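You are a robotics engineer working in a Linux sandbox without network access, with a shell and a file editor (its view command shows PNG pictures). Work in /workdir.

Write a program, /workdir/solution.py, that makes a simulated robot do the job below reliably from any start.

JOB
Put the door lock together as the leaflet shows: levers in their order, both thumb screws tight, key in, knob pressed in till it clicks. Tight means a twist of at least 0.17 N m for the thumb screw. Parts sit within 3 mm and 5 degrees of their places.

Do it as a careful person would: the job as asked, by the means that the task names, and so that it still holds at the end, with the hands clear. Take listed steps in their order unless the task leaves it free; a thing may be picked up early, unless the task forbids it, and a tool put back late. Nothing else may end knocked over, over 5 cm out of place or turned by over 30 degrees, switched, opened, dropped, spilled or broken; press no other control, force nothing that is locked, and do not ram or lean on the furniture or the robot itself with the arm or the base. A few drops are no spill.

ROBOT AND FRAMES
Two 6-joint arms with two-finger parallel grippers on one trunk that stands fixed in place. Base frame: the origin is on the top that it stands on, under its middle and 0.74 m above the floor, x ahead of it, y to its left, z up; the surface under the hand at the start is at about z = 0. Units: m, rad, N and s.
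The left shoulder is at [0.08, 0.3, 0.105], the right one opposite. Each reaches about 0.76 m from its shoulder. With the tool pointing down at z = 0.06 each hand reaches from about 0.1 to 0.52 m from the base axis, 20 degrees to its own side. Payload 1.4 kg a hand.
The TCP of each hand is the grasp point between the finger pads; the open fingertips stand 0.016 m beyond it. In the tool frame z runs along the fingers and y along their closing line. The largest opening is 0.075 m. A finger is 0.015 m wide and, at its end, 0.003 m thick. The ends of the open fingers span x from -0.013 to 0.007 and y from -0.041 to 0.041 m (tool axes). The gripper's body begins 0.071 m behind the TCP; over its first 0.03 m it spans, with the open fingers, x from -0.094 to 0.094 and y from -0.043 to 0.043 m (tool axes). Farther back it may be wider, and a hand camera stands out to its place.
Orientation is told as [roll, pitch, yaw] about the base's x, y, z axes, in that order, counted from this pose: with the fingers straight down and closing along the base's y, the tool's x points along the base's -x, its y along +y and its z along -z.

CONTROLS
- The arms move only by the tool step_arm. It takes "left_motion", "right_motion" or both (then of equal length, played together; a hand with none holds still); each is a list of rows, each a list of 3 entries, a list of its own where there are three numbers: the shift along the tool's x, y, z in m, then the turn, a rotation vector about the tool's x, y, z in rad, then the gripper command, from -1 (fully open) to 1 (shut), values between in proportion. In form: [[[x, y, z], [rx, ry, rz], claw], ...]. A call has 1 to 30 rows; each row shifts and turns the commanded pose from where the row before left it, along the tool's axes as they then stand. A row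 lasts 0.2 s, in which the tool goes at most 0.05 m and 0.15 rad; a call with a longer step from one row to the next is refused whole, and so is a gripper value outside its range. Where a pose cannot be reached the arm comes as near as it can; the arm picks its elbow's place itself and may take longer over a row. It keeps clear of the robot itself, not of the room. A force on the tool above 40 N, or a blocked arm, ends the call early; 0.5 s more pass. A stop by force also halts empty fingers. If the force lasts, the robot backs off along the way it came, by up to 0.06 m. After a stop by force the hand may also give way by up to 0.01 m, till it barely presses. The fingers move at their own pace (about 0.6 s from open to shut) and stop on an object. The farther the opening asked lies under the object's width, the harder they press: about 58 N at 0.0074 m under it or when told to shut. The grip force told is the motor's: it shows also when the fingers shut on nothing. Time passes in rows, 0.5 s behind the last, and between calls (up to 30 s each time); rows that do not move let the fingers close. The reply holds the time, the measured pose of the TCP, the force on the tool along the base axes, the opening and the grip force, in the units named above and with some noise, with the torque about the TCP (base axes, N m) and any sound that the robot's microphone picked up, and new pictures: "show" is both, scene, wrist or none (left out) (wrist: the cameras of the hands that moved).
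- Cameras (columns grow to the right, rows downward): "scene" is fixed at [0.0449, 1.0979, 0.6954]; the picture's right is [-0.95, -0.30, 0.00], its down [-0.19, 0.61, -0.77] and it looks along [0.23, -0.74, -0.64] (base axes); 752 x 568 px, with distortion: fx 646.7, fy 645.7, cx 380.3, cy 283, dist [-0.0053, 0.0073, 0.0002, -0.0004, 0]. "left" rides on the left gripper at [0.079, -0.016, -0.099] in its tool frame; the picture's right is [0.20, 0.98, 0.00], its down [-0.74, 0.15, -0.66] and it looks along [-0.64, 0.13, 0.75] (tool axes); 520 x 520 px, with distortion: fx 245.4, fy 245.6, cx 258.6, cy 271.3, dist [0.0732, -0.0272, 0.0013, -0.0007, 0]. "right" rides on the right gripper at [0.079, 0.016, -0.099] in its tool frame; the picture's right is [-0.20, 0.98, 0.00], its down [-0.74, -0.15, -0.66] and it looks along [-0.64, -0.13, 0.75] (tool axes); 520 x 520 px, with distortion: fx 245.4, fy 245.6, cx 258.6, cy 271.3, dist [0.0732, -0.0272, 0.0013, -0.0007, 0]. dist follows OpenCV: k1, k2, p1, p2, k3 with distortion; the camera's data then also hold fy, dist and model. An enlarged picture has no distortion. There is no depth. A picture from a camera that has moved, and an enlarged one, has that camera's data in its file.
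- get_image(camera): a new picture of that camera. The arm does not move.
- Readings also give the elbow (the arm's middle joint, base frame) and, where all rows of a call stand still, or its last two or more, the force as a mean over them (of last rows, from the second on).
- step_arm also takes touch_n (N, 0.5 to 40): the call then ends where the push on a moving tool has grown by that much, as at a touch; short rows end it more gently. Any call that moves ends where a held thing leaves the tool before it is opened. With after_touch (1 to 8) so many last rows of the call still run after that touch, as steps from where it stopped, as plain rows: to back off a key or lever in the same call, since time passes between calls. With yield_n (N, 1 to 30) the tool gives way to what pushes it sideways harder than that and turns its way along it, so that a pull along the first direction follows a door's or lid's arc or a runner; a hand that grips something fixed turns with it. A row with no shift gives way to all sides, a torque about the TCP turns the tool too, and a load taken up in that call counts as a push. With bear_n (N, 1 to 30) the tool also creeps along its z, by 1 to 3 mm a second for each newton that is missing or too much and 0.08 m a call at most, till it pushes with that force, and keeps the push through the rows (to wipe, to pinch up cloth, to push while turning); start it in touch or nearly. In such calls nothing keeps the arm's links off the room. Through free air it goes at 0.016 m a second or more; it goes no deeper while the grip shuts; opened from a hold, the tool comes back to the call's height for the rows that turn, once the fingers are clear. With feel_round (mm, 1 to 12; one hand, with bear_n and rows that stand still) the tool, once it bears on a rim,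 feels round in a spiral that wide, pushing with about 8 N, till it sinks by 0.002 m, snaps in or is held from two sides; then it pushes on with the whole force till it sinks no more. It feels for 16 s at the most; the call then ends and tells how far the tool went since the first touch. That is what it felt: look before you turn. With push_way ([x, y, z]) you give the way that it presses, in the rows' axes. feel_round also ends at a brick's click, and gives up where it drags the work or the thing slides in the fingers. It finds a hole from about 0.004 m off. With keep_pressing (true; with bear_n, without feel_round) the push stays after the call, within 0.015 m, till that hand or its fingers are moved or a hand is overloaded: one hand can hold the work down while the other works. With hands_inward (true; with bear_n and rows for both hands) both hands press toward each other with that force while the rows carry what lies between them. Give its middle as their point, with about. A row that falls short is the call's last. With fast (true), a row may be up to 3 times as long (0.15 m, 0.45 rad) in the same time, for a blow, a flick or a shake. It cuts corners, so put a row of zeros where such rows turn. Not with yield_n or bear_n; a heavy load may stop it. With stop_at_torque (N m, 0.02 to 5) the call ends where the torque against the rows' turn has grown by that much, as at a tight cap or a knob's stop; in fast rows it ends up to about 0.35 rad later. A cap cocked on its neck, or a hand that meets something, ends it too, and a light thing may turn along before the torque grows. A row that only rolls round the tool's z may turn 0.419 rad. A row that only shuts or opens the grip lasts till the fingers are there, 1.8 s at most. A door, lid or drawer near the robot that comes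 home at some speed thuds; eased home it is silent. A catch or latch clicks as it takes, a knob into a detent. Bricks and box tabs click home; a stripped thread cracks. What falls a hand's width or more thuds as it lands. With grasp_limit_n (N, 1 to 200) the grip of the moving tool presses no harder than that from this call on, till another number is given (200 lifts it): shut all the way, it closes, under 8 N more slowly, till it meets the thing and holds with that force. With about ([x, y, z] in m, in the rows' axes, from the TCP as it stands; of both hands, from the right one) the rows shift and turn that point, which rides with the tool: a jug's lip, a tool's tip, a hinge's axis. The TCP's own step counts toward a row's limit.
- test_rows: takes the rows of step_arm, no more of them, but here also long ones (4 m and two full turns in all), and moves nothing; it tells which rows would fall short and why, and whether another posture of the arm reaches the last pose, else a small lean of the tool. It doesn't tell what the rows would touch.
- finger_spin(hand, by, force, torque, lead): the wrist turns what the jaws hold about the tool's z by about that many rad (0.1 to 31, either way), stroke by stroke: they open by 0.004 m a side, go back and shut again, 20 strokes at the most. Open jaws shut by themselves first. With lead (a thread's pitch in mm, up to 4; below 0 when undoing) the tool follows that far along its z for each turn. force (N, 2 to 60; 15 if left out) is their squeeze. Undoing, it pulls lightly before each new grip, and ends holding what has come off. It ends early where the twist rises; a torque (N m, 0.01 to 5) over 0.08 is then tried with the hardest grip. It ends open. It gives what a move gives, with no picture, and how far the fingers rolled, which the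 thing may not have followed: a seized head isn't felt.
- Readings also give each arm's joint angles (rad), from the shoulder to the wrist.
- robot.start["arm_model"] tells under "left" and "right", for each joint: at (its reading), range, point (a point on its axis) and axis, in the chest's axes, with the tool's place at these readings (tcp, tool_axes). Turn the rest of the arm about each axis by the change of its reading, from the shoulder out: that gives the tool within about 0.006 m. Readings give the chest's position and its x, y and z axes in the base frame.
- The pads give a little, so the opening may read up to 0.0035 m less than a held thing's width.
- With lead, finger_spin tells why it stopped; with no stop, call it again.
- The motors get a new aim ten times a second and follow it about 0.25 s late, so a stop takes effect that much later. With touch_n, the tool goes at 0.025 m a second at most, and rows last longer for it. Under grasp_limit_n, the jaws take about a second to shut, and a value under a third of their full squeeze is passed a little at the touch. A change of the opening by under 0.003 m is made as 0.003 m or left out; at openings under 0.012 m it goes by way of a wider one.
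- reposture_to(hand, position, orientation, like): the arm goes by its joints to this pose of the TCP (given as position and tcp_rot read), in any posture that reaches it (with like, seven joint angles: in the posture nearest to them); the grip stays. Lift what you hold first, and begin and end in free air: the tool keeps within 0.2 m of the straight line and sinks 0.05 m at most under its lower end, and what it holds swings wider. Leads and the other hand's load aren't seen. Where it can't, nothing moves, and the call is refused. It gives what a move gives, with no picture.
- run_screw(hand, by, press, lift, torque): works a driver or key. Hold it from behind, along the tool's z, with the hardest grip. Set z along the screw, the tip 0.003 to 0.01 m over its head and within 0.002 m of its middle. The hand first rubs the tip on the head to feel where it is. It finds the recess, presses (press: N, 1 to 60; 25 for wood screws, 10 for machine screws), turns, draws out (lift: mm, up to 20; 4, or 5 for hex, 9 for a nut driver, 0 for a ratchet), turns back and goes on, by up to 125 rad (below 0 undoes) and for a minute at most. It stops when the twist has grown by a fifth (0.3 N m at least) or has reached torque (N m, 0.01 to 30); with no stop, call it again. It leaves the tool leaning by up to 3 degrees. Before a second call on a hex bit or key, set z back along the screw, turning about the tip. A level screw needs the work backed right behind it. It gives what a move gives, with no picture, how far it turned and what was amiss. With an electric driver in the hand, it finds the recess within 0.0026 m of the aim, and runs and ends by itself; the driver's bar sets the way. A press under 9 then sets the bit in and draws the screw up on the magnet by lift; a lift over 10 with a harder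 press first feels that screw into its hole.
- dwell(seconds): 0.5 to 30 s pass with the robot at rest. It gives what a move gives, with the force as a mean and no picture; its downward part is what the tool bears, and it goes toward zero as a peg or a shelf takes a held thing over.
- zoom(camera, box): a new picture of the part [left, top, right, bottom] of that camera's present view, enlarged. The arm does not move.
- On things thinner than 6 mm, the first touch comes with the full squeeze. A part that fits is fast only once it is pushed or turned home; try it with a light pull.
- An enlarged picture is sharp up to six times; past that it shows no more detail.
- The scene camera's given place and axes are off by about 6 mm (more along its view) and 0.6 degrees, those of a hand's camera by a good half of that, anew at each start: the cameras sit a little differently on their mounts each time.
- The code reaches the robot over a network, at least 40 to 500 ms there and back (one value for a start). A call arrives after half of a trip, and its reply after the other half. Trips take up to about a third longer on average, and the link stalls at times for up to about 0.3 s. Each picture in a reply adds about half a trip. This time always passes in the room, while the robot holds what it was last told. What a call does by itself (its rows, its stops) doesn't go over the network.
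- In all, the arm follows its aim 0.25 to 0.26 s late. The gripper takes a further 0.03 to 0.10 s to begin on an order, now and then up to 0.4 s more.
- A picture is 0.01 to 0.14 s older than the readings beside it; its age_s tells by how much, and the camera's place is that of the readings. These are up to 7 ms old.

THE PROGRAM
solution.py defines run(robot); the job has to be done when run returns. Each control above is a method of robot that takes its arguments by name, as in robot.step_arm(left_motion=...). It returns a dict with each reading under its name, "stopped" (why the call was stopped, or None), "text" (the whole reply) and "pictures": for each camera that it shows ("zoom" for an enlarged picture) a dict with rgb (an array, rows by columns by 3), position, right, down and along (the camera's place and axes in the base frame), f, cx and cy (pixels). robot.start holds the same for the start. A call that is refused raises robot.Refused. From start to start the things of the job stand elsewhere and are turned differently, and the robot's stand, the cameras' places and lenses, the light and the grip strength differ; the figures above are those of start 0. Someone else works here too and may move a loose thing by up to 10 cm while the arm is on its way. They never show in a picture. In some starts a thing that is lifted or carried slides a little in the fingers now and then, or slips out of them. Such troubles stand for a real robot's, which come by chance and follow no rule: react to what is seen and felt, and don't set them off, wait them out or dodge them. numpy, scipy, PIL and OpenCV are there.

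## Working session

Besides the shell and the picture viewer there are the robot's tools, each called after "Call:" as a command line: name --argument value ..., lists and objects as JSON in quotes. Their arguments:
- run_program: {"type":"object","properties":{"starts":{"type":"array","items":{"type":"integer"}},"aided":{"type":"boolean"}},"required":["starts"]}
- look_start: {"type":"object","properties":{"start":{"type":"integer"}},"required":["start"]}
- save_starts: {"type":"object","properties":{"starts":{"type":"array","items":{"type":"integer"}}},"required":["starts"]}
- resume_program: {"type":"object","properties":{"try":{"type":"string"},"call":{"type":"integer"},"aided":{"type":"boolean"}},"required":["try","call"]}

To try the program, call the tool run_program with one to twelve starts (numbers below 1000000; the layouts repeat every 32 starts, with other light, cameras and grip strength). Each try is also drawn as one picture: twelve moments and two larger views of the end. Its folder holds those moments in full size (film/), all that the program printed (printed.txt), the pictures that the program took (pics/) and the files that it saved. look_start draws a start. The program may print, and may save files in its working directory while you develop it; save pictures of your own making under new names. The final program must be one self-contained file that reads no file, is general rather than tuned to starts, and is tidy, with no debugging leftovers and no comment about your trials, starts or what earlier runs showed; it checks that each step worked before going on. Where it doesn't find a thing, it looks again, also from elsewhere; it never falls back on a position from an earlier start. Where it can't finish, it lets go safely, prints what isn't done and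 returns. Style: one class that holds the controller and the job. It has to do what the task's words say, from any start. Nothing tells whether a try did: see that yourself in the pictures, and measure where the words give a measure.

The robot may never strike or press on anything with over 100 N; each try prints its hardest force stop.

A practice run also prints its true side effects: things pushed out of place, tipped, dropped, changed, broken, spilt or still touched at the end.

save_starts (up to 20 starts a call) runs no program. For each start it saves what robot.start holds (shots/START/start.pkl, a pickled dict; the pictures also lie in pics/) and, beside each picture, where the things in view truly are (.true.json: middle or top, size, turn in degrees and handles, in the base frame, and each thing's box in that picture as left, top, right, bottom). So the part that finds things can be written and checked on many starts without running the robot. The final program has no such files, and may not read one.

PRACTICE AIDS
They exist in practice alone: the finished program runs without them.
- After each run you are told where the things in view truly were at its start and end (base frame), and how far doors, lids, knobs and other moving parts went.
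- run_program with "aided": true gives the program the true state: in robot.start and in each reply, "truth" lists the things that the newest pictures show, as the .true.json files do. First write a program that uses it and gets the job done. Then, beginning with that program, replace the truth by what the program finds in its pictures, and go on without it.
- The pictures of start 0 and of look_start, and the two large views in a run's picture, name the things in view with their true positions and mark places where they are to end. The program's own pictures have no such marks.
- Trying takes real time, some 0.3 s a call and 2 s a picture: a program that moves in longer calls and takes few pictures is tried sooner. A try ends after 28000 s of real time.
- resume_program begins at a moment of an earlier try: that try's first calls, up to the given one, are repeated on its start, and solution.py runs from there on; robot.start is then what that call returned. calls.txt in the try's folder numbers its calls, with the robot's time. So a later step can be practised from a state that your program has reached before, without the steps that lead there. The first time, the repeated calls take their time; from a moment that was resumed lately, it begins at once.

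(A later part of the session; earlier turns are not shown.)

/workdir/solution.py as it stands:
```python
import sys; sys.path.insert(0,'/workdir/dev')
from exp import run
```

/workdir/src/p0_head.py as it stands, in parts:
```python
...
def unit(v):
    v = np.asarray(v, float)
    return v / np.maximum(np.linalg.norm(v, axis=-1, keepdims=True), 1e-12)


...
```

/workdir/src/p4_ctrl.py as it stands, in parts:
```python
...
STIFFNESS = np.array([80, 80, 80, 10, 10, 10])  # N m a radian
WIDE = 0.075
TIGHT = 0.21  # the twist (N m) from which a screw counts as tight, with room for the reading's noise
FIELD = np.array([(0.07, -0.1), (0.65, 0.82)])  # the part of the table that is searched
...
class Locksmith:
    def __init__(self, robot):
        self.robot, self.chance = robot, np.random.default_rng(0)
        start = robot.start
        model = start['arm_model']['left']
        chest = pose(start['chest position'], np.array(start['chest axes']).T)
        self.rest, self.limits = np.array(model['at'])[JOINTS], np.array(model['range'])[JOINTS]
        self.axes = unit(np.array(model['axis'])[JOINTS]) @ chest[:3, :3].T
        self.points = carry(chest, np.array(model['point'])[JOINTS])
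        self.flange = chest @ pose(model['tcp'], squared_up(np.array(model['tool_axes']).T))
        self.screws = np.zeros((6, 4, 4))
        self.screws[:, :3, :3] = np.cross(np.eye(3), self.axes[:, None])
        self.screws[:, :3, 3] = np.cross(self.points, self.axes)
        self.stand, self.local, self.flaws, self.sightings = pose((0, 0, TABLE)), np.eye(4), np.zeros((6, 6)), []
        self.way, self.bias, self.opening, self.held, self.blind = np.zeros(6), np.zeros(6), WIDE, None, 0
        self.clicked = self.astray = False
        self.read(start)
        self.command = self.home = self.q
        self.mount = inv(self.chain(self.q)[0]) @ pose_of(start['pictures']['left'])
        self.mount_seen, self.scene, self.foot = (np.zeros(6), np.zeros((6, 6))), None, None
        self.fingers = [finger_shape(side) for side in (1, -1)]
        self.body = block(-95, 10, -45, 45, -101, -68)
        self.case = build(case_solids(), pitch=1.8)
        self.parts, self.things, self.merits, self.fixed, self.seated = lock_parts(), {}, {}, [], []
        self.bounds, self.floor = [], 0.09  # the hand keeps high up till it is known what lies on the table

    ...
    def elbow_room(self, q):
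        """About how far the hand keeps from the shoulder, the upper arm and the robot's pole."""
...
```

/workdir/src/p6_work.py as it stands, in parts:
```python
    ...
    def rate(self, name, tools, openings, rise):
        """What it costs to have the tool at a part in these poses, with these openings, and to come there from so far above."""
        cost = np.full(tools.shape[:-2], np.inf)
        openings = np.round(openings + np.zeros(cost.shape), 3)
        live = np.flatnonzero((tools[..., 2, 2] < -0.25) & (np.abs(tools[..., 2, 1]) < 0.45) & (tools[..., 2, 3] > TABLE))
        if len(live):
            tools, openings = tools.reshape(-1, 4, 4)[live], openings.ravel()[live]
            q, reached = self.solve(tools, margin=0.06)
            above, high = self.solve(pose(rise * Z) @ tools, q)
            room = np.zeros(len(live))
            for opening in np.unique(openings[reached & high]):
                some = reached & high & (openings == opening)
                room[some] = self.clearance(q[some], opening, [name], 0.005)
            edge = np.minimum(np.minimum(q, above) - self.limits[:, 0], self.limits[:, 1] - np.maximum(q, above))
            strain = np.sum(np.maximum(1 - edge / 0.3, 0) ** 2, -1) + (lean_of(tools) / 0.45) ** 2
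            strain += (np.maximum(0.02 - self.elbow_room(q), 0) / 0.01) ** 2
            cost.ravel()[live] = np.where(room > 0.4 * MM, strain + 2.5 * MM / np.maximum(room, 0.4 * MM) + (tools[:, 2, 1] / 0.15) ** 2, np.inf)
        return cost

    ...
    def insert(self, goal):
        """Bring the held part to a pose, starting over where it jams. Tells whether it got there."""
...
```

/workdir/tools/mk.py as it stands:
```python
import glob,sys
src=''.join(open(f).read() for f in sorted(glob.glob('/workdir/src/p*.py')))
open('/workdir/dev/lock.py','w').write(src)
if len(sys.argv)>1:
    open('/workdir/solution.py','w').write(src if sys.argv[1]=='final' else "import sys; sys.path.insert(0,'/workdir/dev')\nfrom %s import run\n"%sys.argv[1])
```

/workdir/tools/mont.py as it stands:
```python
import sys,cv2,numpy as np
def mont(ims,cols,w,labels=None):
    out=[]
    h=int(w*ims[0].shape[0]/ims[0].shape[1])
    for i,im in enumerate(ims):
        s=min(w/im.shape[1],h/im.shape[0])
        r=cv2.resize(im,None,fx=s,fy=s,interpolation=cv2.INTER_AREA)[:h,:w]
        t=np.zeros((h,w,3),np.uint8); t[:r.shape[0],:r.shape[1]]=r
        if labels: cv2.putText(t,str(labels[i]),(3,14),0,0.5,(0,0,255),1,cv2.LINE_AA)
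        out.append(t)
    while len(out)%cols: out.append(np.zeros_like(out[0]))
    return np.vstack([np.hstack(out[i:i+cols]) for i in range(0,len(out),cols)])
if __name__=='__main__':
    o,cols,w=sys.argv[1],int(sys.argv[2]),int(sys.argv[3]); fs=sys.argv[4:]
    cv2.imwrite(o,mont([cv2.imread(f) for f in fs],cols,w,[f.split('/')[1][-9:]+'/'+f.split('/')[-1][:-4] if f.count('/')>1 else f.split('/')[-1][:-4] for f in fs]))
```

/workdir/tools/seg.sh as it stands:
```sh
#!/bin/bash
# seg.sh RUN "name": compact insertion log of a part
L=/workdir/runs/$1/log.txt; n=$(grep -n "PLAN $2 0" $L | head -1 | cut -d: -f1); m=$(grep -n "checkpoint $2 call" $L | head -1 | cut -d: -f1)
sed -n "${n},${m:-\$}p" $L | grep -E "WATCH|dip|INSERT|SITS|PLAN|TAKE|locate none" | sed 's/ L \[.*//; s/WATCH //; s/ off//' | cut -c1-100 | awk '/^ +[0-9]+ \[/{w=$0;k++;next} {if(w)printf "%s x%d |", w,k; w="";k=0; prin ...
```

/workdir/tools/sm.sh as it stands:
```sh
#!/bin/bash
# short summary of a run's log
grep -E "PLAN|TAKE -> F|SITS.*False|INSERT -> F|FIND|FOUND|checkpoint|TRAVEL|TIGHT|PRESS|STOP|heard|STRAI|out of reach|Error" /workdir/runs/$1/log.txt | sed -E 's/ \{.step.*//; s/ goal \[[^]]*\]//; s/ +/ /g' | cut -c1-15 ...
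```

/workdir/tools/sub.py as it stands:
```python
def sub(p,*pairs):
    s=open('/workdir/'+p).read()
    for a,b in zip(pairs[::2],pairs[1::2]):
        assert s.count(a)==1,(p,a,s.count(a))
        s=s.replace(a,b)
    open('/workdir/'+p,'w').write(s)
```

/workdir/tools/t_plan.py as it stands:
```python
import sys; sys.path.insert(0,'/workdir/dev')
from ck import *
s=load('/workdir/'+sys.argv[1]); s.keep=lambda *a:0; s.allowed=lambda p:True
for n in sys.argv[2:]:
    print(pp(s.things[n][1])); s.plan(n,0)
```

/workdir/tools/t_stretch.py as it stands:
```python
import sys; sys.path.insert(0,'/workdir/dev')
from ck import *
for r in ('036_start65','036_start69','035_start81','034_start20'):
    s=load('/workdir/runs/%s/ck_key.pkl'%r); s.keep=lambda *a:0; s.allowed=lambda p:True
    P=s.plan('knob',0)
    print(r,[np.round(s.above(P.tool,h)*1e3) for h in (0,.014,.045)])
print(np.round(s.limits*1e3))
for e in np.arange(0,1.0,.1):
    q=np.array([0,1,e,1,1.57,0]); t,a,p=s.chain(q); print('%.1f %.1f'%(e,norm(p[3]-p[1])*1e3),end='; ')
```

```bash
cd /workdir && python - <<'E'
import sys; sys.path.insert(0,'tools')
from sub import sub
sub('src/p4_ctrl.py',
"""WIDE = 0.075
""",
"""STRETCHED = 0.35  # below this angle of the elbow the arm is all but straight, and follows steps of the tool poorly
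WIDE = 0.075
""",
"""        self.axes = unit(np.array(model['axis'])""",
"""        self.limits[2, 0] = STRETCHED
        self.axes = unit(np.array(model['axis'])""")
sub('src/p6_work.py',
"""            strain += (np.maximum(0.02 - self.elbow_room(q), 0) / 0.01) ** 2
""",
"""            strain += (np.maximum(0.02 - self.elbow_room(q), 0) / 0.01) ** 2 + (np.maximum(2 * STRETCHED - q[:, 2], 0) / 0.15) ** 2
""")
E
python tools/mk.py exp; sed -i 's/s.keep=lambda \*a:0;/s.keep=lambda *a:0; s.limits[2,0]=STRETCHED;/' tools/t_stretch.py tools/t_plan.py; python tools/t_stretch.py | head -8; ls tools; grep -A33 "^door knob\|^knob" view/summ.txt | cut -c1-100
```

```text
PLAN knob 0 STAGE at [-432.4  -35.1   19.9] tip [ 9.  0. 67.] w 46.0+14 lean 5/17 goal [-275. -100.    4.  -19.   71.   26.] 5s
036_start65 [array([-978.,  906.,  862., 1303., 1709.,  986.]), array([-978.,  913.,  792., 1365., 1709.,  986.]), array([-978.,  926.,  644., 1486., 1708.,  986.])]
PLAN knob 0 STAGE at [-418.9   20.5   18.6] tip [ 9.  0. 67.] w 46.0+14 lean 2/17 goal [-280.  -45.    4.   75.   43. -101.] 5s
036_start69 [array([-999.,  852.,  976., 1287., 1570., 1314.]), array([-998.,  854.,  918., 1344., 1570., 1315.]), array([-997.,  877.,  753., 1486., 1570., 1316.])]
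PLAN knob 0 STAGE at [-426.8  -50.9   20. ] tip [ 8.9  1.6 67. ] w 46.0+14 lean 17/20 goal [-320. -130.    4.  -38.   66.   51.] 5s
035_start81 [array([-1184.,   739.,  1199.,  1075.,  1301.,   336.]), array([-1183.,   732.,  1155.,  1126.,  1301.,   336.]), array([-1182.,   730.,  1036.,  1248.,  1301.,   337.])]
PLAN knob 0 STAGE at [-519.3   60.6   18.5] tip [ 8.   2.9 69.8] w 46.0+14 lean 38/40 goal [-320. -115.    4.  -38.   66.   51.] 5s
034_start20 [array([-1064.,  1064.,   631.,   973.,  1103.,  -577.]), array([-1064.,  1090.,   524.,  1054.,  1103.,  -577.]), array([-1063.,  1093.,   400.,  1141.,  1105.,  -563.])]
__pycache__
c1.py
c2.py
c3.py
c4.py
c5.py
c6.py
c7.py
g_case.py
g_case2.py
g_finger.py
g_fix.py
g_key.py
g_lev.py
g_parts.py
leaf.py
lg.sh
mk.py
mont.py
parts.py
seg.sh
showlog.py
sm.sh
sub.py
summ.py
t1.py
t2.py
t3.py
t4.py
t5.py
t6.py
t_bias.py
t_blob.py
t_body.py
t_body2.py
t_case.py
t_id.py
t_leaf.py
t_one.py
t_plan.py
t_roll.py
t_show.py
t_sp.py
t_spring.py
t_stretch.py
door knob 31
    0 [0.335, 0.558, 0.028] [0.046, 0.046, 0.084] -87.0 75 [-0.014, 0.07]
    1 [0.357, 0.66, 0.02] [0.046, 0.046, 0.084] -62.0 84 [-0.007, 0.048]
    2 [0.332, 0.602, 0.027] [0.046, 0.046, 0.084] -128.0 73 [-0.007, 0.062]
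    3 [0.314, 0.618, 0.027] [0.046, 0.046, 0.084] -4.0 73 [-0.007, 0.062]
    4 [0.302, 0.555, 0.027] [0.046, 0.046, 0.084] -92.0 73 [-0.007, 0.062]
    5 [0.37, 0.649, 0.024] [0.046, 0.046, 0.084] 131.0 92 [0.0, 0.048]
    6 [0.345, 0.632, 0.028] [0.046, 0.046, 0.084] 146.0 74 [-0.009, 0.064]
    7 [0.317, 0.607, 0.027] [0.046, 0.046, 0.084] -112.0 73 [-0.007, 0.062]
    8 [0.308, 0.603, 0.027] [0.046, 0.046, 0.084] 91.0 73 [-0.007, 0.062]
    9 [0.311, 0.662, 0.02] [0.046, 0.046, 0.084] -88.0 84 [-0.007, 0.048]
    10 [0.311, 0.616, 0.027] [0.046, 0.046, 0.084] 43.0 73 [-0.007, 0.062]
    11 [0.343, 0.604, 0.027] [0.046, 0.046, 0.084] 98.0 73 [-0.007, 0.062]
    12 [0.294, 0.703, 0.016] [0.046, 0.046, 0.084] 67.0 75 [-0.026, 0.059]
    13 [0.323, 0.569, 0.027] [0.046, 0.046, 0.084] -51.0 73 [-0.007, 0.062]
    14 [0.372, 0.62, 0.027] [0.046, 0.046, 0.084] 93.0 73 [-0.01, 0.064]
    15 [0.374, 0.608, 0.027] [0.046, 0.046, 0.084] -79.0 73 [-0.007, 0.062]
    16 [0.338, 0.65, 0.025] [0.046, 0.046, 0.084] 26.0 69 [-0.012, 0.062]
    18 [0.355, 0.663, 0.02] [0.046, 0.046, 0.084] -55.0 84 [-0.007, 0.048]
    19 [0.428, 0.626, 0.027] [0.046, 0.046, 0.084] -112.0 75 [-0.009, 0.063]
    20 [0.372, 0.759, 0.016] [0.046, 0.046, 0.084] -75.0 74 [-0.025, 0.057]
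    21 [0.392, 0.644, 0.024] [0.046, 0.046, 0.084] 8.0 92 [-0.004, 0.051]
    22 [0.315, 0.668, 0.02] [0.046, 0.046, 0.084] -70.0 84 [-0.007, 0.048]
    23 [0.312, 0.584, 0.028] [0.046, 0.046, 0.084] -105.0 74 [-0.009, 0.064]
    24 [0.337, 0.712, 0.016] [0.046, 0.046, 0.084] 178.0 74 [-0.025, 0.058]
    25 [0.379, 0.616, 0.028] [0.046, 0.046, 0.084] 0.0 74 [-0.01, 0.065]
    26 [0.351, 0.693, 0.015] [0.046, 0.046, 0.084] -43.0 73 [-0.019, 0.05]
    27 [0.336, 0.642, 0.024] [0.046, 0.046, 0.084] 149.0 92 [-0.004, 0.051]
    28 [0.292, 0.615, 0.027] [0.046, 0.046, 0.084] -128.0 73 [-0.007, 0.062]
    29 [0.357, 0.659, 0.022] [0.046, 0.046, 0.084] 31.0 63 [-0.018, 0.062]
    30 [0.319, 0.572, 0.027] [0.046, 0.046, 0.084] -56.0 73 [-0.007, 0.062]
    31 [0.332, 0.623, 0.027] [0.046, 0.046, 0.084] -124.0 73 [-0.007, 0.062]
lock case 32
    0 [0.33, 0.25, 0.026] [0.152, 0.104, 0.027] -90.0 0 [0.012, 0.039]
```

```bash
cd /workdir
python tools/mk.py exp
```

```text
(no output)
```

Call:
run_program --starts '[96,98]'

```text
start 96: the program ran to its end; ended at 2722 s after 1216 calls; force stops 0; side effects: none; picture: runs/037_start96/film.png
truly, at the start (base frame, m): latch bolt middle [0.148, 0.466, 0.018], turned -70.0 degrees; spindle follower middle [0.36, 0.486, 0.027], turned 157.0 degrees; coil spring middle [0.425, 0.239, 0.018], turned -123.0 degrees; dead bolt middle [0.362, 0.665, 0.01], turned 1.0 degrees; brass lock lever middle [0.31, 0.064, 0.023], turned -90.0 degrees; copper lock lever middle [0.2, 0.064, 0.023], turned -90.0 degrees; blued lock lever middle [0.255, 0.064, 0.023], turned -90.0 degrees; lock cover middle [0.425, 0.035, 0.03], turned -90.0 degrees; door key middle [0.205, 0.198, 0.05], turned -90.0 degrees; thumb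 screw middle [0.408, 0.156, 0.025], turned 93.0 degrees; thumb screw middle [0.3, 0.462, 0.025], turned 45.0 degrees; door knob middle [0.335, 0.558, 0.028], turned -87.0 degrees; lock case middle [0.33, 0.25, 0.026], turned -90.0 degrees; lock parts board middle [0.33, 0.25, 0.026], turned -90.0 degrees; striped cloth middle [0.626, -0.116, 0.026], its own corners [[0.558, -0.107, 0.001], [0.621, -0.235, 0.001], [0.604, -0.209, 0.057], [0.653, 0.046, 0.001]], 18% lying open; door lock leaflet middle [0.6, 0.55, 0.133], turned -90.0 degrees
truly, at the end (base frame, m): latch bolt middle [0.356, 0.225, 0.029], turned -90.0 degrees; spindle follower middle [0.356, 0.274, 0.03], turned -95.0 degrees; coil spring middle [0.355, 0.308, 0.025], turned -91.0 degrees; dead bolt middle [0.309, 0.223, 0.029], turned -90.0 degrees; lock cover middle [0.33, 0.25, 0.045], turned -90.0 degrees; door key middle [0.289, 0.256, 0.053], turned -89.0 degrees; thumb screw middle [0.332, 0.198, 0.043], turned 115.0 degrees; thumb screw middle [0.328, 0.308, 0.043], turned -150.0 degrees; door knob middle [0.356, 0.27, 0.059], turned 84.0 degrees; lock case middle [0.33, 0.25, 0.026], turned -90.0 degrees; lock parts board middle [0.33, 0.25, 0.026], turned -90.0 degrees; striped cloth middle [0.626, -0.116, 0.026], its own corners [[0.558, -0.107, 0.001], [0.621, -0.235, 0.001], [0.604, -0.209, 0.057], [0.653, 0.046, 0.001]], 18% lying open; door lock leaflet middle [0.6, 0.55, 0.133], turned -90.0 degrees
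The lock is put together.
12 1216 3826

start 98: the program ran to its end; ended at 2046 s after 1057 calls; force stops 0; side effects: none; picture: runs/037_start98/film.png
truly, at the start (base frame, m): latch bolt middle [0.465, 0.637, 0.022], turned 95.0 degrees; spindle follower middle [0.537, 0.197, 0.026], turned 121.0 degrees; coil spring middle [0.474, 0.199, 0.018], turned 108.0 degrees; dead bolt middle [0.234, 0.43, 0.022], turned 92.0 degrees; brass lock lever middle [0.36, 0.064, 0.023], turned -90.0 degrees; copper lock lever middle [0.25, 0.064, 0.023], turned -90.0 degrees; blued lock lever middle [0.305, 0.064, 0.023], turned -90.0 degrees; lock cover middle [0.475, 0.035, 0.03], turned -90.0 degrees; door key middle [0.255, 0.198, 0.05], turned -90.0 degrees; thumb screw middle [0.325, 0.433, 0.025], turned -28.0 degrees; thumb screw middle [0.502, 0.417, 0.025], turned -137.0 degrees; door knob middle [0.332, 0.602, 0.027], turned -128.0 degrees; striped cloth middle [0.676, -0.116, 0.026], its own corners [[0.608, -0.107, 0.001], [0.671, -0.235, 0.001], [0.654, -0.209, 0.057], [0.703, 0.046, 0.001]], 18% lying open; lock case middle [0.38, 0.25, 0.026], turned -90.0 degrees; lock parts board middle [0.38, 0.25, 0.026], turned -90.0 degrees
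truly, at the end (base frame, m): latch bolt middle [0.405, 0.226, 0.029], turned -90.0 degrees; dead bolt middle [0.358, 0.223, 0.029], turned -90.0 degrees; lock cover middle [0.38, 0.25, 0.045], turned -90.0 degrees; door key middle [0.339, 0.258, 0.053], turned -90.0 degrees; thumb screw middle [0.382, 0.198, 0.043], turned 132.0 degrees; thumb screw middle [0.378, 0.308, 0.043], turned -150.0 degrees; door knob middle [0.406, 0.27, 0.059], turned -179.0 degrees; striped cloth middle [0.676, -0.116, 0.026], its own corners [[0.608, -0.107, 0.001], [0.671, -0.235, 0.001], [0.654, -0.209, 0.057], [0.703, 0.046, 0.001]], 18% lying open; lock case middle [0.38, 0.25, 0.026], turned -90.0 degrees; lock parts board middle [0.38, 0.25, 0.026], turned -90.0 degrees
The lock is put together.
12 1057 2985
```

```bash
cd /workdir; bash tools/sm.sh 037_start96; echo; bash tools/sm.sh 037_start98; bash tools/seg.sh 037_start96 knob; bash tools/seg.sh 037_start98 knob
```

```text
== checkpoint lock call 12 t 33 real 27
FIND all
FOUND; missing []
== checkpoint found call 104 t 318 real 348
PLAN latch bolt 0 final at [-200. -177. 20.7] tip [18. 0. 6.] w 7.6+14 lean 4/0 1s
== checkpoint latch bolt call 166 t 423 real 473
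PLAN follower 0 final at [-238.5 30.3 30.4] tip [-0.6 -0. 12. ] w 17.9+14 lean 15/9 2s
== checkpoint follower call 210 t 499 real 556
PLAN spring 0 final at [11.4 93.8 19.3] tip [-1.8 -0. -0.3] w 11.0+14 lean 5/9 9s
== checkpoint spring call 258 t 589 real 650
PLAN dead bolt 0 final at [-411.2 75.9 12.7] tip [43.7 0.9 8.6] w 37.2+14 lean 18/18 1s
TAKE -> False gap 51.5
FIND ['dead bolt']
FOUND; missing []
== checkpoint refound call 292 t 676 real 746
PLAN dead bolt 1 final at [-411.5 73.7 9.4] tip [43.7 0.9 8.6] w 37.2+14 lean 19/18 1s
TAKE -> False gap 51.5
FIND ['dead bolt']
FOUND; missing []
== checkpoint refound call 328 t 768 real 839
PLAN dead bolt 2 final at [-411.5 73.5 9.5] tip [43.7 0.9 8.6] w 37.2+14 lean 19/18 1s
TAKE -> False gap 51.5
FIND ['dead bolt']
FOUND; missing []
== checkpoint refound call 364 t 859 real 928
PLAN dead bolt 3 final at [-413.5 73.5 8.8] tip [43.7 0.9 8.6] w 37.2+14 lean 18/18 1s
TAKE -> False gap 51.5
FIND ['dead bolt']
FOUND; missing []
== checkpoint refound call 484 t 1184 real 1257
PLAN dead bolt 4 final at [-410.1 73.4 11.2] tip [43.7 1.4 8.8] w 37.2+14 lean 27/27 1s
== checkpoint dead bolt call 551 t 1312 real 1431
PLAN brass lever 0 final at [167.6 -19.9 23.3] tip [-18. 0. -1.5] w 22.0+14 lean 0/0 1s
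== checkpoint brass lever call 591 t 1378 real 1510
PLAN copper lever 0 final at [ 167.9 -129.6 23.3] tip [-18. 0. -1.5] w 22.0+14 lean 0/0 1s
== checkpoint copper lever call 682 t 1515 real 1767
PLAN blue lever 0 final at [168.2 -75.2 24. ] tip [-18. 0. -1.5] w 22.0+14 lean 0/0 1s
== checkpoint blue lever call 727 t 1586 real 1858
PLAN cover 0 final at [193.4 119.7 33.6] tip [-19.5 26.4 5. ] w 29.6+14 lean 9/9 0s
== checkpoint cover call 778 t 1677 real 1982
PLAN first screw 0 final at [-214.5 -30.1 30. ] tip [ 0. 0. 14.] w 22.7+14 lean 1/0 2s
== checkpoint first screw call 830 t 1768 real 2096
PLAN second screw 0 final at [94.1 78.1 29.8] tip [ 0. 0. 14.] w 22.7+14 lean 0/0 2s
== checkpoint second screw call 877 t 1842 real 2203
TIGHTEN first screw True
== checkpoint tight first screw call 961 t 2142 real 2730
TIGHTEN second screw True
== checkpoint tight second screw call 1038 t 2421 real 3210
PLAN key 0 final at [ 51.5 -124.8 69.9] tip [ 0. 0. 54.] w 4.8+14 lean 4/0 0s
== checkpoint key call 1118 t 2544 real 3432
PLAN knob 0 final at [-319.9 -24.2 29. ] tip [-4.1 -3.4 59.7] w 46.0+14 lean 40/36 1s
== checkpoint knob call 1198 t 2685 real 3769
 [1213] step 4 z114.4 F[-0.3 -0.6 18.8] T0.01 gap11.8 g0 heard: snap
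PRESS knob True

== checkpoint lock call 14 t 38 real 31
FIND all
FOUND; missing []
== checkpoint found call 106 t 301 real 346
PLAN latch bolt 0 final at [-400.9 84.9 19.6] tip [18. 0. 6.] w 7.6+14 lean 27/27 1s
== checkpoint latch bolt call 171 t 416 real 470
PLAN follower 0 final at [ 49.9 155.9 34.6] tip [ 0. 0. 16.5] w 17.9+14 lean 1/0 2s
== checkpoint follower call 217 t 486 real 552
PLAN spring 0 final at [51.8 94.1 18.5] tip [1.8 0. 0. ] w 11.0+14 lean 1/0 8s
== checkpoint spring call 268 t 562 real 643
PLAN dead bolt 0 STAGE at [-213.5 -146.1 21.8] tip [32. 0. 6.] w 23.8+14 lean 1/0 6s
PLAN dead bolt 0 final at [-232.2 -70.8 29.1] tip [43.7 0.5 8.5] w 37.2+14 lean 9/9 1s
== checkpoint dead bolt call 382 t 728 real 838
PLAN brass lever 0 final at [167.6 -20.1 24.5] tip [-18. 0. -1.5] w 22.0+14 lean 0/0 1s
== checkpoint brass lever call 445 t 813 real 932
PLAN copper lever 0 final at [ 167.6 -130.9 24.4] tip [-18. 0. -1.5] w 22.0+14 lean 0/0 1s
== checkpoint copper lever call 489 t 873 real 1001
PLAN blue lever 0 final at [167.1 -75.8 24.7] tip [-18. 0. -1.5] w 22.0+14 lean 1/0 1s
== checkpoint blue lever call 547 t 952 real 1086
PLAN cover 0 final at [193.9 121.6 33.8] tip [-19.4 25.9 5. ] w 29.6+14 lean 9/9 0s
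== checkpoint cover call 610 t 1050 real 1187
PLAN first screw 0 final at [-168.8 123.3 30.6] tip [ 0. 0. 14.] w 22.7+14 lean 0/0 2s
== checkpoint first screw call 651 t 1110 real 1272
PLAN second screw 0 final at [-183.4 -55.5 30.5] tip [ 0. 0. 14.] w 22.7+14 lean 1/0 2s
== checkpoint second screw call 709 t 1198 real 1403
TIGHTEN first screw True
== checkpoint tight first screw call 791 t 1476 real 1969
TIGHTEN second screw True
== checkpoint tight second screw call 878 t 1770 real 2560
PLAN key 0 final at [ 49.4 -124.1 69.7] tip [ 0. 0. 54.] w 4.8+14 lean 5/0 0s
== checkpoint key call 934 t 1845 real 2679
PLAN knob 0 STAGE at [-375. -34.8 29.1] tip [ 9. 0. 67.] w 46.0+10 lean 16/17 5s
PLAN knob 0 final at [-247.3 -66.1 30.8] tip [-5.3 -0. 59.7] w 46.0+14 lean 37/36 1s
== checkpoint knob call 1039 t 2012 real 2936
 [1054] step 4 z114.6 F[ 2. -0.4 18.3] T-0.03 gap11.5 g0 heard: snap
PRESS knob True
PLAN knob 0 final at [-319.9 -24.2 29. ] tip [-4.1 -3.4 59.7] w 46.0+14 lean 40/36 goal [-20. 26
TAKE -> True gap 45.0
 1147 [ 3.8 -0.6 41.1] [ 4.7 0.5 -0.6] x2 | dip 37 -> 38 lag 23
 1152 [ 1.1 1. 35.3] [2.5 0.7 0.3] x1 | dip 21 -> 26 lag 9
 1162 [ 3.2 3.7 26.9] [ 3.3 -4.5 0.6] x3 | dip -17 -> -18 lag -19
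 1179 [-0.7 -0.1 30.1] [ 3.2 -2. -0.3] x5 | dip 28 -> 32 lag 8
 1182 [ 0.2 -0.2 21. ] [ 1.6 -1.5 4. ] x1 | dip 25 -> 23 lag 16
 1186 [-1.1 -0.4 14.6] [1.7 0.2 2. ] x1 | dip 22 -> 26 lag 10
 1189 [-0.8 -0.9 7.4] [1.1 0.2 0. ] x1 | dip 23 -> 21 lag 16
 1192 [0. 0.2 2. ] [ 0.4 -0.2 -0. ] x1 |INSERT -> True
SITS knob True []
PLAN knob 0 STAGE at [-375. -34.8 29.1] tip [ 9. 0. 67.] w 46.0+10 lean 16/17 goal [-305. -100.
TAKE -> True gap 44.6
PLAN knob 0 final at [-247.3 -66.1 30.8] tip [-5.3 -0. 59.7] w 46.0+14 lean 37/36 goal [-20. 26
TAKE -> True gap 44.8
 994 [ 1.5 -1.8 42.9] [ 2.9 -2.4 -0.5] x3 | dip 47 -> 48 lag 13
 1018 [ 0.7 0.4 28.5] [ 2.2 0.2 -0. ] x8 | dip 20 -> 23 lag 10
 1021 [ 0.5 -1.1 21. ] [0.9 0.5 0.1] x1 | dip 21 -> 26 lag 9
 1025 [-1. -0.8 12.6] [ 0.1 1.3 -0.9] x1 | dip 22 -> 24 lag 12
 1028 [-0.6 -0.8 5.7] [-0.8 1.2 -0.2] x1 | dip 17 -> 14 lag 29
 1033 [-1. -0.1 2.3] [-1.2 1.3 0.3] x1 |INSERT -> True
SITS knob True []
```

View /workdir/runs/037_start96/film.png

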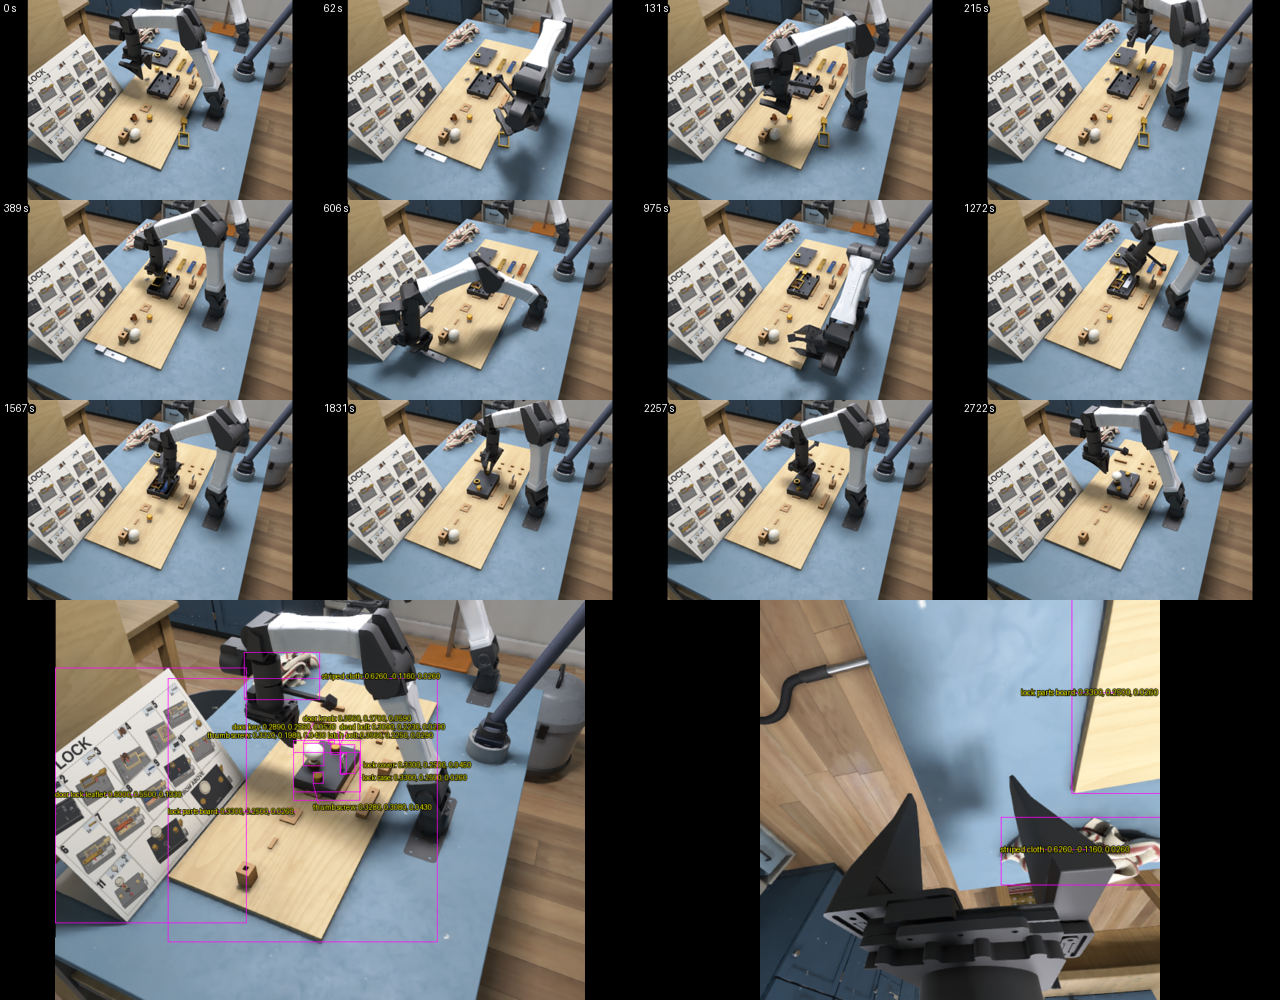

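```bash
cd /workdir && L=runs/037_start96/log.txt; grep -n "grasp .* dead bolt\|examine.*dead" $L | cut -c1-150; n=$(grep -n "PLAN knob 0" $L | head -1 | cut -d: -f1); sed -n "$n,\$p" $L | grep -v "^   \[" | cut -c1-130 | head -120
```

```text
100:examine [-410.8   60.5] -> [('dead bolt', array([-415.,   32.,  -10.,   -1.,    1.,   91.]))] 32s
357:  grasp 262 dead bolt score 0.35 n 488 [-3.6  0.  -3.4] [ 0.9 -3.  -1.7]
365:  grasp 267 dead bolt score 0.28 n 463 [-1.3 -0.7 -0.5] [-0.2 -0.  -0.8]
393:examine [-421.    50.7] -> [('dead bolt', array([-415.,   30.,  -14.,   -0.,    1.,   91.]))] 14s
399:  grasp 295 dead bolt score 0.33 n 488 [-2.1  2.2 -0.8] [ 0.5 -3.5 -2.2]
407:  grasp 300 dead bolt score 0.27 n 455 [-2.1 -1.2 -0.2] [-0.1 -0.6 -0.4]
437:examine [-426.    50.9] -> [('dead bolt', array([-415.,   30.,  -14.,   -0.,    1.,   91.]))] 14s
443:  grasp 331 dead bolt score 0.34 n 488 [-2.6  2.1 -1.6] [ 0.2 -3.4 -2.1]
451:  grasp 336 dead bolt score 0.28 n 461 [-1.3 -0.7  0.1] [-0.  -0.3 -0.4]
481:examine [-426.    50.9] -> [('dead bolt', array([-417.,   29.,  -15.,   -0.,    1.,   91.]))] 13s
487:  grasp 367 dead bolt score 0.34 n 482 [-0.5  2.2 -0.6] [ 0.2 -3.3 -2.4]
495:  grasp 372 dead bolt score 0.26 n 409 [-3.  -2.   1.4] [-2.   3.5  0.7]
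523:examine [-426.    50.9] -> [('dead bolt', array([-417.,   30.,  -15.,    0.,    1.,   91.]))] 14s
619:  grasp 488 dead bolt score 0.46 n 438 [-1.7  0.  -5.2] [ 1.4  0.6 -0.2]
627:  grasp 493 dead bolt score 0.45 n 425 [-0.9 -0.5 -0.2] [-0.   0.3  0.2]
PLAN knob 0 final at [-319.9  -24.2   29. ] tip [-4.1 -3.4 59.7] w 46.0+14 lean 40/36 goal [-20.  26.   6.   0.   0. 180.] 1s
  anchor 1121 True [ 1.5  3.4 -1.2]
  grasp 1122 knob score 0.57 n 320 [-4.6  3.8 -2.8] [-3.7 -8.3 -1.2]
  shake [ 9. 15. -2. 10. -5. 10.] miss [ -9.   1.  13. -10.   2.  -8.]
  shake [  9.  -1. -13.  10.  -2.   8.] miss [ 0.  4. -3.  6.  7.  2.]
  grasp 1126 knob score 0.63 n 326 [1.3 1.1 0.3] [-1.1 -5.6  0.8]
  shake [  3.  -2.   4. -11.  -1.  -2.] miss [ -2.   6.   9. -11.   1.  -3.]
  shake [ 2. -6. -9. 11. -1.  3.] miss [-3.  6. -5.  6.  6. -1.]
  shake [ 3. -6.  5. -6. -6.  1.] miss [-0. -0. -7.  6. 12.  7.]
  shake [ 2. -1.  0. -2.  1.  3.] miss [ 4. -1.  5.  1.  0. -3.]
  shake [-4.  1. -5. -1. -0.  3.] miss [ 2.  5. -2.  6.  0. -3.]
TAKE -> True gap 45.0
  anchor 1139 True [ 1.3 -1.2 -0.2]
  see_grip 1140 knob score 0.58 n 328 [-1.4  0.5 -0. ] [-1.1 -0.5 -2. ]
  shake [-13.  -2.   5.  -4.   3.  -6.] miss [  4. -14.  11.  -4.  -3.   5.]
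  overlook 1145 True
  overlook 1145 True
  locate 1145 2 [ 0.6  1.  -0.5] [-0.5  0.3 -0.3]
  WATCH 1145 off [ 3.7 -0.7 41.2] [ 4.7  0.5 -0.7] L [ 0.7 -0.3 -0.3] []
  overlook 1147 True
  locate 1147 2 [ 0.1  0.  -0.1] [0.  0.  0.3]
  WATCH 1147 off [ 3.8 -0.6 41.1] [ 4.7  0.5 -0.6] L [ 0.1 -0.  -0. ] []
  shake [  0.   0.   0. -14.  17.  10.] miss [ 5. -2.  2. -0. -3.  6.]
  dip 37 -> 38  lag 23
  overlook 1152 True
  locate 1152 2 [ 0.  -0.6  0.3] [0.1 0.3 0.3]
  WATCH 1152 off [ 1.1  1.  35.3] [2.5 0.7 0.3] L [-0.1  0.3  0.4] []
  shake [ 0.  0.  0. -1.  5. -6.] miss [-1. -4.  3.  5. -5. -6.]
  dip 21 -> 26  lag 9
  overlook 1156 True
  locate 1156 2 [-0.1 -0.   0.1] [ 0.1 -0.6  0.3]
  WATCH 1156 off [ 1.4 -0.5 28.4] [1.3 0.1 0.2] L [ 0.   0.1 -0.1] []
  shake [ 0.  0.  0. -2.  5. -5.] miss [ 3. -4.  5. -8.  3.  2.]
  overlook 1159 True
  locate 1159 2 [0.3 0.2 0.1] [ 1.5 -3.2 -0.2]
  WATCH 1159 off [ 2.4  2.8 27.4] [ 3.2 -2.9 -1.4] L [-0.6  0.  -0.3] []
  shake [ 0.  0.  0.  1. 14. 27.] miss [ 1. -2.  2. -8. -7.  1.]
  overlook 1162 True
  locate 1162 2 [ 0.5  0.3 -0.2] [ 0.7 -1.6  0.1]
  WATCH 1162 off [ 3.2  3.7 26.9] [ 3.3 -4.5  0.6] L [0.1 0.1 0.1] []
  shake [  0.  -0.   0.  15.  14. -15.] miss [  1.  -2.   2. -10. -14.  -1.]
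  dip -17 -> -18  lag -19
  overlook 1167 True
  locate 1167 2 [-0.7 -0.6  0.4] [-0.9  3.   0.5]
  WATCH 1167 off [-1.1  1.5 31.3] [ 3.3 -1.2  0.3] L [-0.5 -0.1 -0.4] []
  shake [ 0.  0.  0.  3. -4. -5.] miss [-1. -2.  3.  4. 10. -3.]
  overlook 1170 True
  locate 1170 2 [ 0.4  0.2 -0.2] [ 0.5 -1.4 -0.5]
  WATCH 1170 off [-0.7  0.5 30.5] [ 3.6 -2.4 -0. ] L [0.6 0.2 0.3] []
  shake [ 0.  0.  0. -2. -3.  1.] miss [ 4. -3.  2.  1.  3. -1.]
  overlook 1173 True
  locate 1173 2 [-0.  -0.1 -0. ] [-0.1  0.6 -0.8]
  WATCH 1173 off [-1.   0.2 30.3] [ 3.4 -2.  -0.5] L [-0.4  0.   0. ] []
  shake [ 0.  0.  0. -5. -3. 10.] miss [-2. -4.  4.  2.  4.  2.]
  overlook 1176 True
  locate 1176 2 [ 0.1  0.  -0.1] [ 0.1  0.1 -0.1]
  WATCH 1176 off [-0.5  0.  30.2] [ 3.2 -2.2  0.3] L [ 0.9 -0.1 -0. ] []
  shake [ 0.  0.  0. -1. -3. -6.] miss [ 1. -2.  3.  1.  3. -1.]
  overlook 1179 True
  locate 1179 2 [-0. -0.  0.] [-0.1  0.3 -0.7]
  WATCH 1179 off [-0.7 -0.1 30.1] [ 3.2 -2.  -0.3] L [-0.3 -0.2  0. ] []
  dip 28 -> 32  lag 8
  overlook 1182 True
  locate 1182 2 [-0.1 -0.  -0. ] [0.  1.1 3.4]
  WATCH 1182 off [ 0.2 -0.2 21. ] [ 1.6 -1.5  4. ] L [-0.7  0.3  0.2] []
  shake [  0.   0.   0.  18.  -5. -84.] miss [-3. -3.  2. -0.  0.  5.]
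  dip 25 -> 23  lag 16
  overlook 1186 True
  locate 1186 2 [-0.3 -0.4 -0. ] [-0.4  1.6 -1.1]
  WATCH 1186 off [-1.1 -0.4 14.6] [1.7 0.2 2. ] L [ 0.6 -0.  -0. ] []
  shake [  0.   0.   0.   7.  -7. -42.] miss [-2. -0.  3.  4.  4. -4.]
  dip 22 -> 26  lag 10
  WATCH 1189 off [-0.8 -0.9  7.4] [1.1 0.2 0. ] L [ 0.1 -0.1  0.4] []
  shake [ 0.  0.  0. -6. -4.  0.] miss [ 0. -1.  2.  4.  4. -2.]
  dip 23 -> 21  lag 16
  WATCH 1192 off [0.  0.2 2. ] [ 0.4 -0.2 -0. ] L [-0.1 -0.3  0.1] []
INSERT -> True
LET GO knob True
  locate 1197 1 [0.3 0.1 2.1] [ 0.7 -1.  -0.2]
SITS knob True []
== checkpoint knob call 1198 t 2685 real 3769 {'step': 2882, 'zoom': 407, 'test': 1}
  anchor 1201 True [ 0.7  0.7 -0.2]
  shake [ 5. -5.  3.  4. -2. -1.] miss [ -3.  17. -12.   7.  -0.  -3.]
  shake [  3. -17.  12.  -7.   0.   3.] miss [-2. -0.  4. -2.  2.  4.]
  shake [-1.  4. -4.  3. -1. -2.] miss [ 0. -6.  6.  2.  1. -1.]
  shake [-0.  6. -6. -2. -1.  1.] miss [ 3. -4.  7. -7. -3.  2.]
PRESS knob True
```

```bash
cd /workdir && ls runs/037_start96/ov | awk -F_ '($1>255 && $1<300) || $1>1118' | tr '\n' ' '; grep -E "follower" runs/037_start96/log.txt | grep -E "SITS|locate" ; n=$(grep -n "SITS follower" runs/037_start96/log.txt | cut -d: -f1); sed -n "$((n-3)),$((n))p" runs/037_start96/log.txt | cut -c1-150
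```

```text
0257_locate.jpg 0262_grasp.jpg 0267_grasp.jpg 0275_id13_0.jpg 0275_id13_1.jpg 0278_id14_0.jpg 0292_id15_0.jpg 0292_id15_1.jpg 0295_grasp.jpg 1122_grasp.jpg 1126_grasp.jpg 1140_see_grip.jpg 1145_locate.jpg 1145_watch.jpg 1147_locate.jpg 1147_watch.jpg 1152_locate.jpg 1152_watch.jpg 1156_locate.jpg 1156_watch.jpg 1159_locate.jpg 1159_watch.jpg 1162_locate.jpg 1162_watch.jpg 1167_locate.jpg 1167_watch.jpg 1170_locate.jpg 1170_watch.jpg 1173_locate.jpg 1173_watch.jpg 1176_locate.jpg 1176_watch.jpg 1179_locate.jpg 1179_watch.jpg 1182_locate.jpg 1182_watch.jpg 1186_locate.jpg 1186_watch.jpg 1189_watch.jpg 1192_watch.jpg 1197_locate.jpg SITS follower True []
   [207] step 3  z43.2 F[-1.2  0.6  0.4] T-0.07 gap23.2 g0  
   [208] step 7  z70.8 F[ 0.  -0.1 -2.2] T-0.01 gap23.2 g0  
  locate 209 1 [1.3 0.5 1.2] [ 0.3  1.9 -0.4]
SITS follower True []
```

```bash
cd /workdir && R=runs/037_start96/ov; python tools/mont.py view/m.jpg 3 520 $R/0262_grasp.jpg $R/0267_grasp.jpg $R/0292_id15_0.jpg $R/0488_grasp.jpg $R/0493_grasp.jpg $R/1182_locate.jpg; sed -n 520,560p runs/037_start96/log.txt | cut -c1-150 | grep -v "^   \["
```

```text
  anchor 396 True [0.2 1.3 0.3]
  id 397 [('dead bolt', 0.34), ('copper lever', 0.11), ('blue lever', 0.1)]
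examine [-426.    50.9] -> [('dead bolt', array([-417.,   30.,  -15.,    0.,    1.,   91.]))] 14s
  anchor 399 True [-0.9 -0.5 -0. ]
  anchor 402 True [-0.4 -0.4  0.1]
  id 403 [('second screw', 0.3)]
examine [-228.   -38.6] -> [] 15s
  anchor 405 True [-0.7 -0.6 -0.5]
  anchor 408 True [-1.6 -0.2  1.4]
  id 409 [('second screw', 0.2), ('blue lever', 0.05), ('copper lever', 0.05)]
examine [-357.4  -10.7] -> [] 25s
  anchor 411 False [ 0.  0. -0.]
  anchor 414 True [-0.5  0.8  1.9]
  id 415 []
examine [-408.8  150.5] -> [] 14s
  anchor 417 True [-0.6  0.1 -0.9]
  anchor 420 True [-0.8  0.   0.4]
  id 421 [('second screw', 0.22)]
examine [-371.7   19.6] -> [] 21s
  anchor 423 True [ 0.2 -0.3 -0.2]
  anchor 425 True [ 0.2 -0.1  0.3]
  anchor 427 True [-0.1 -1.   0.3]
  anchor 429 True [ 0.8 -0.4  0.1]
  anchor 431 True [ 0.9 -1.  -0.6]
  anchor 433 True [ 0.1 -0.4  0.9]
```

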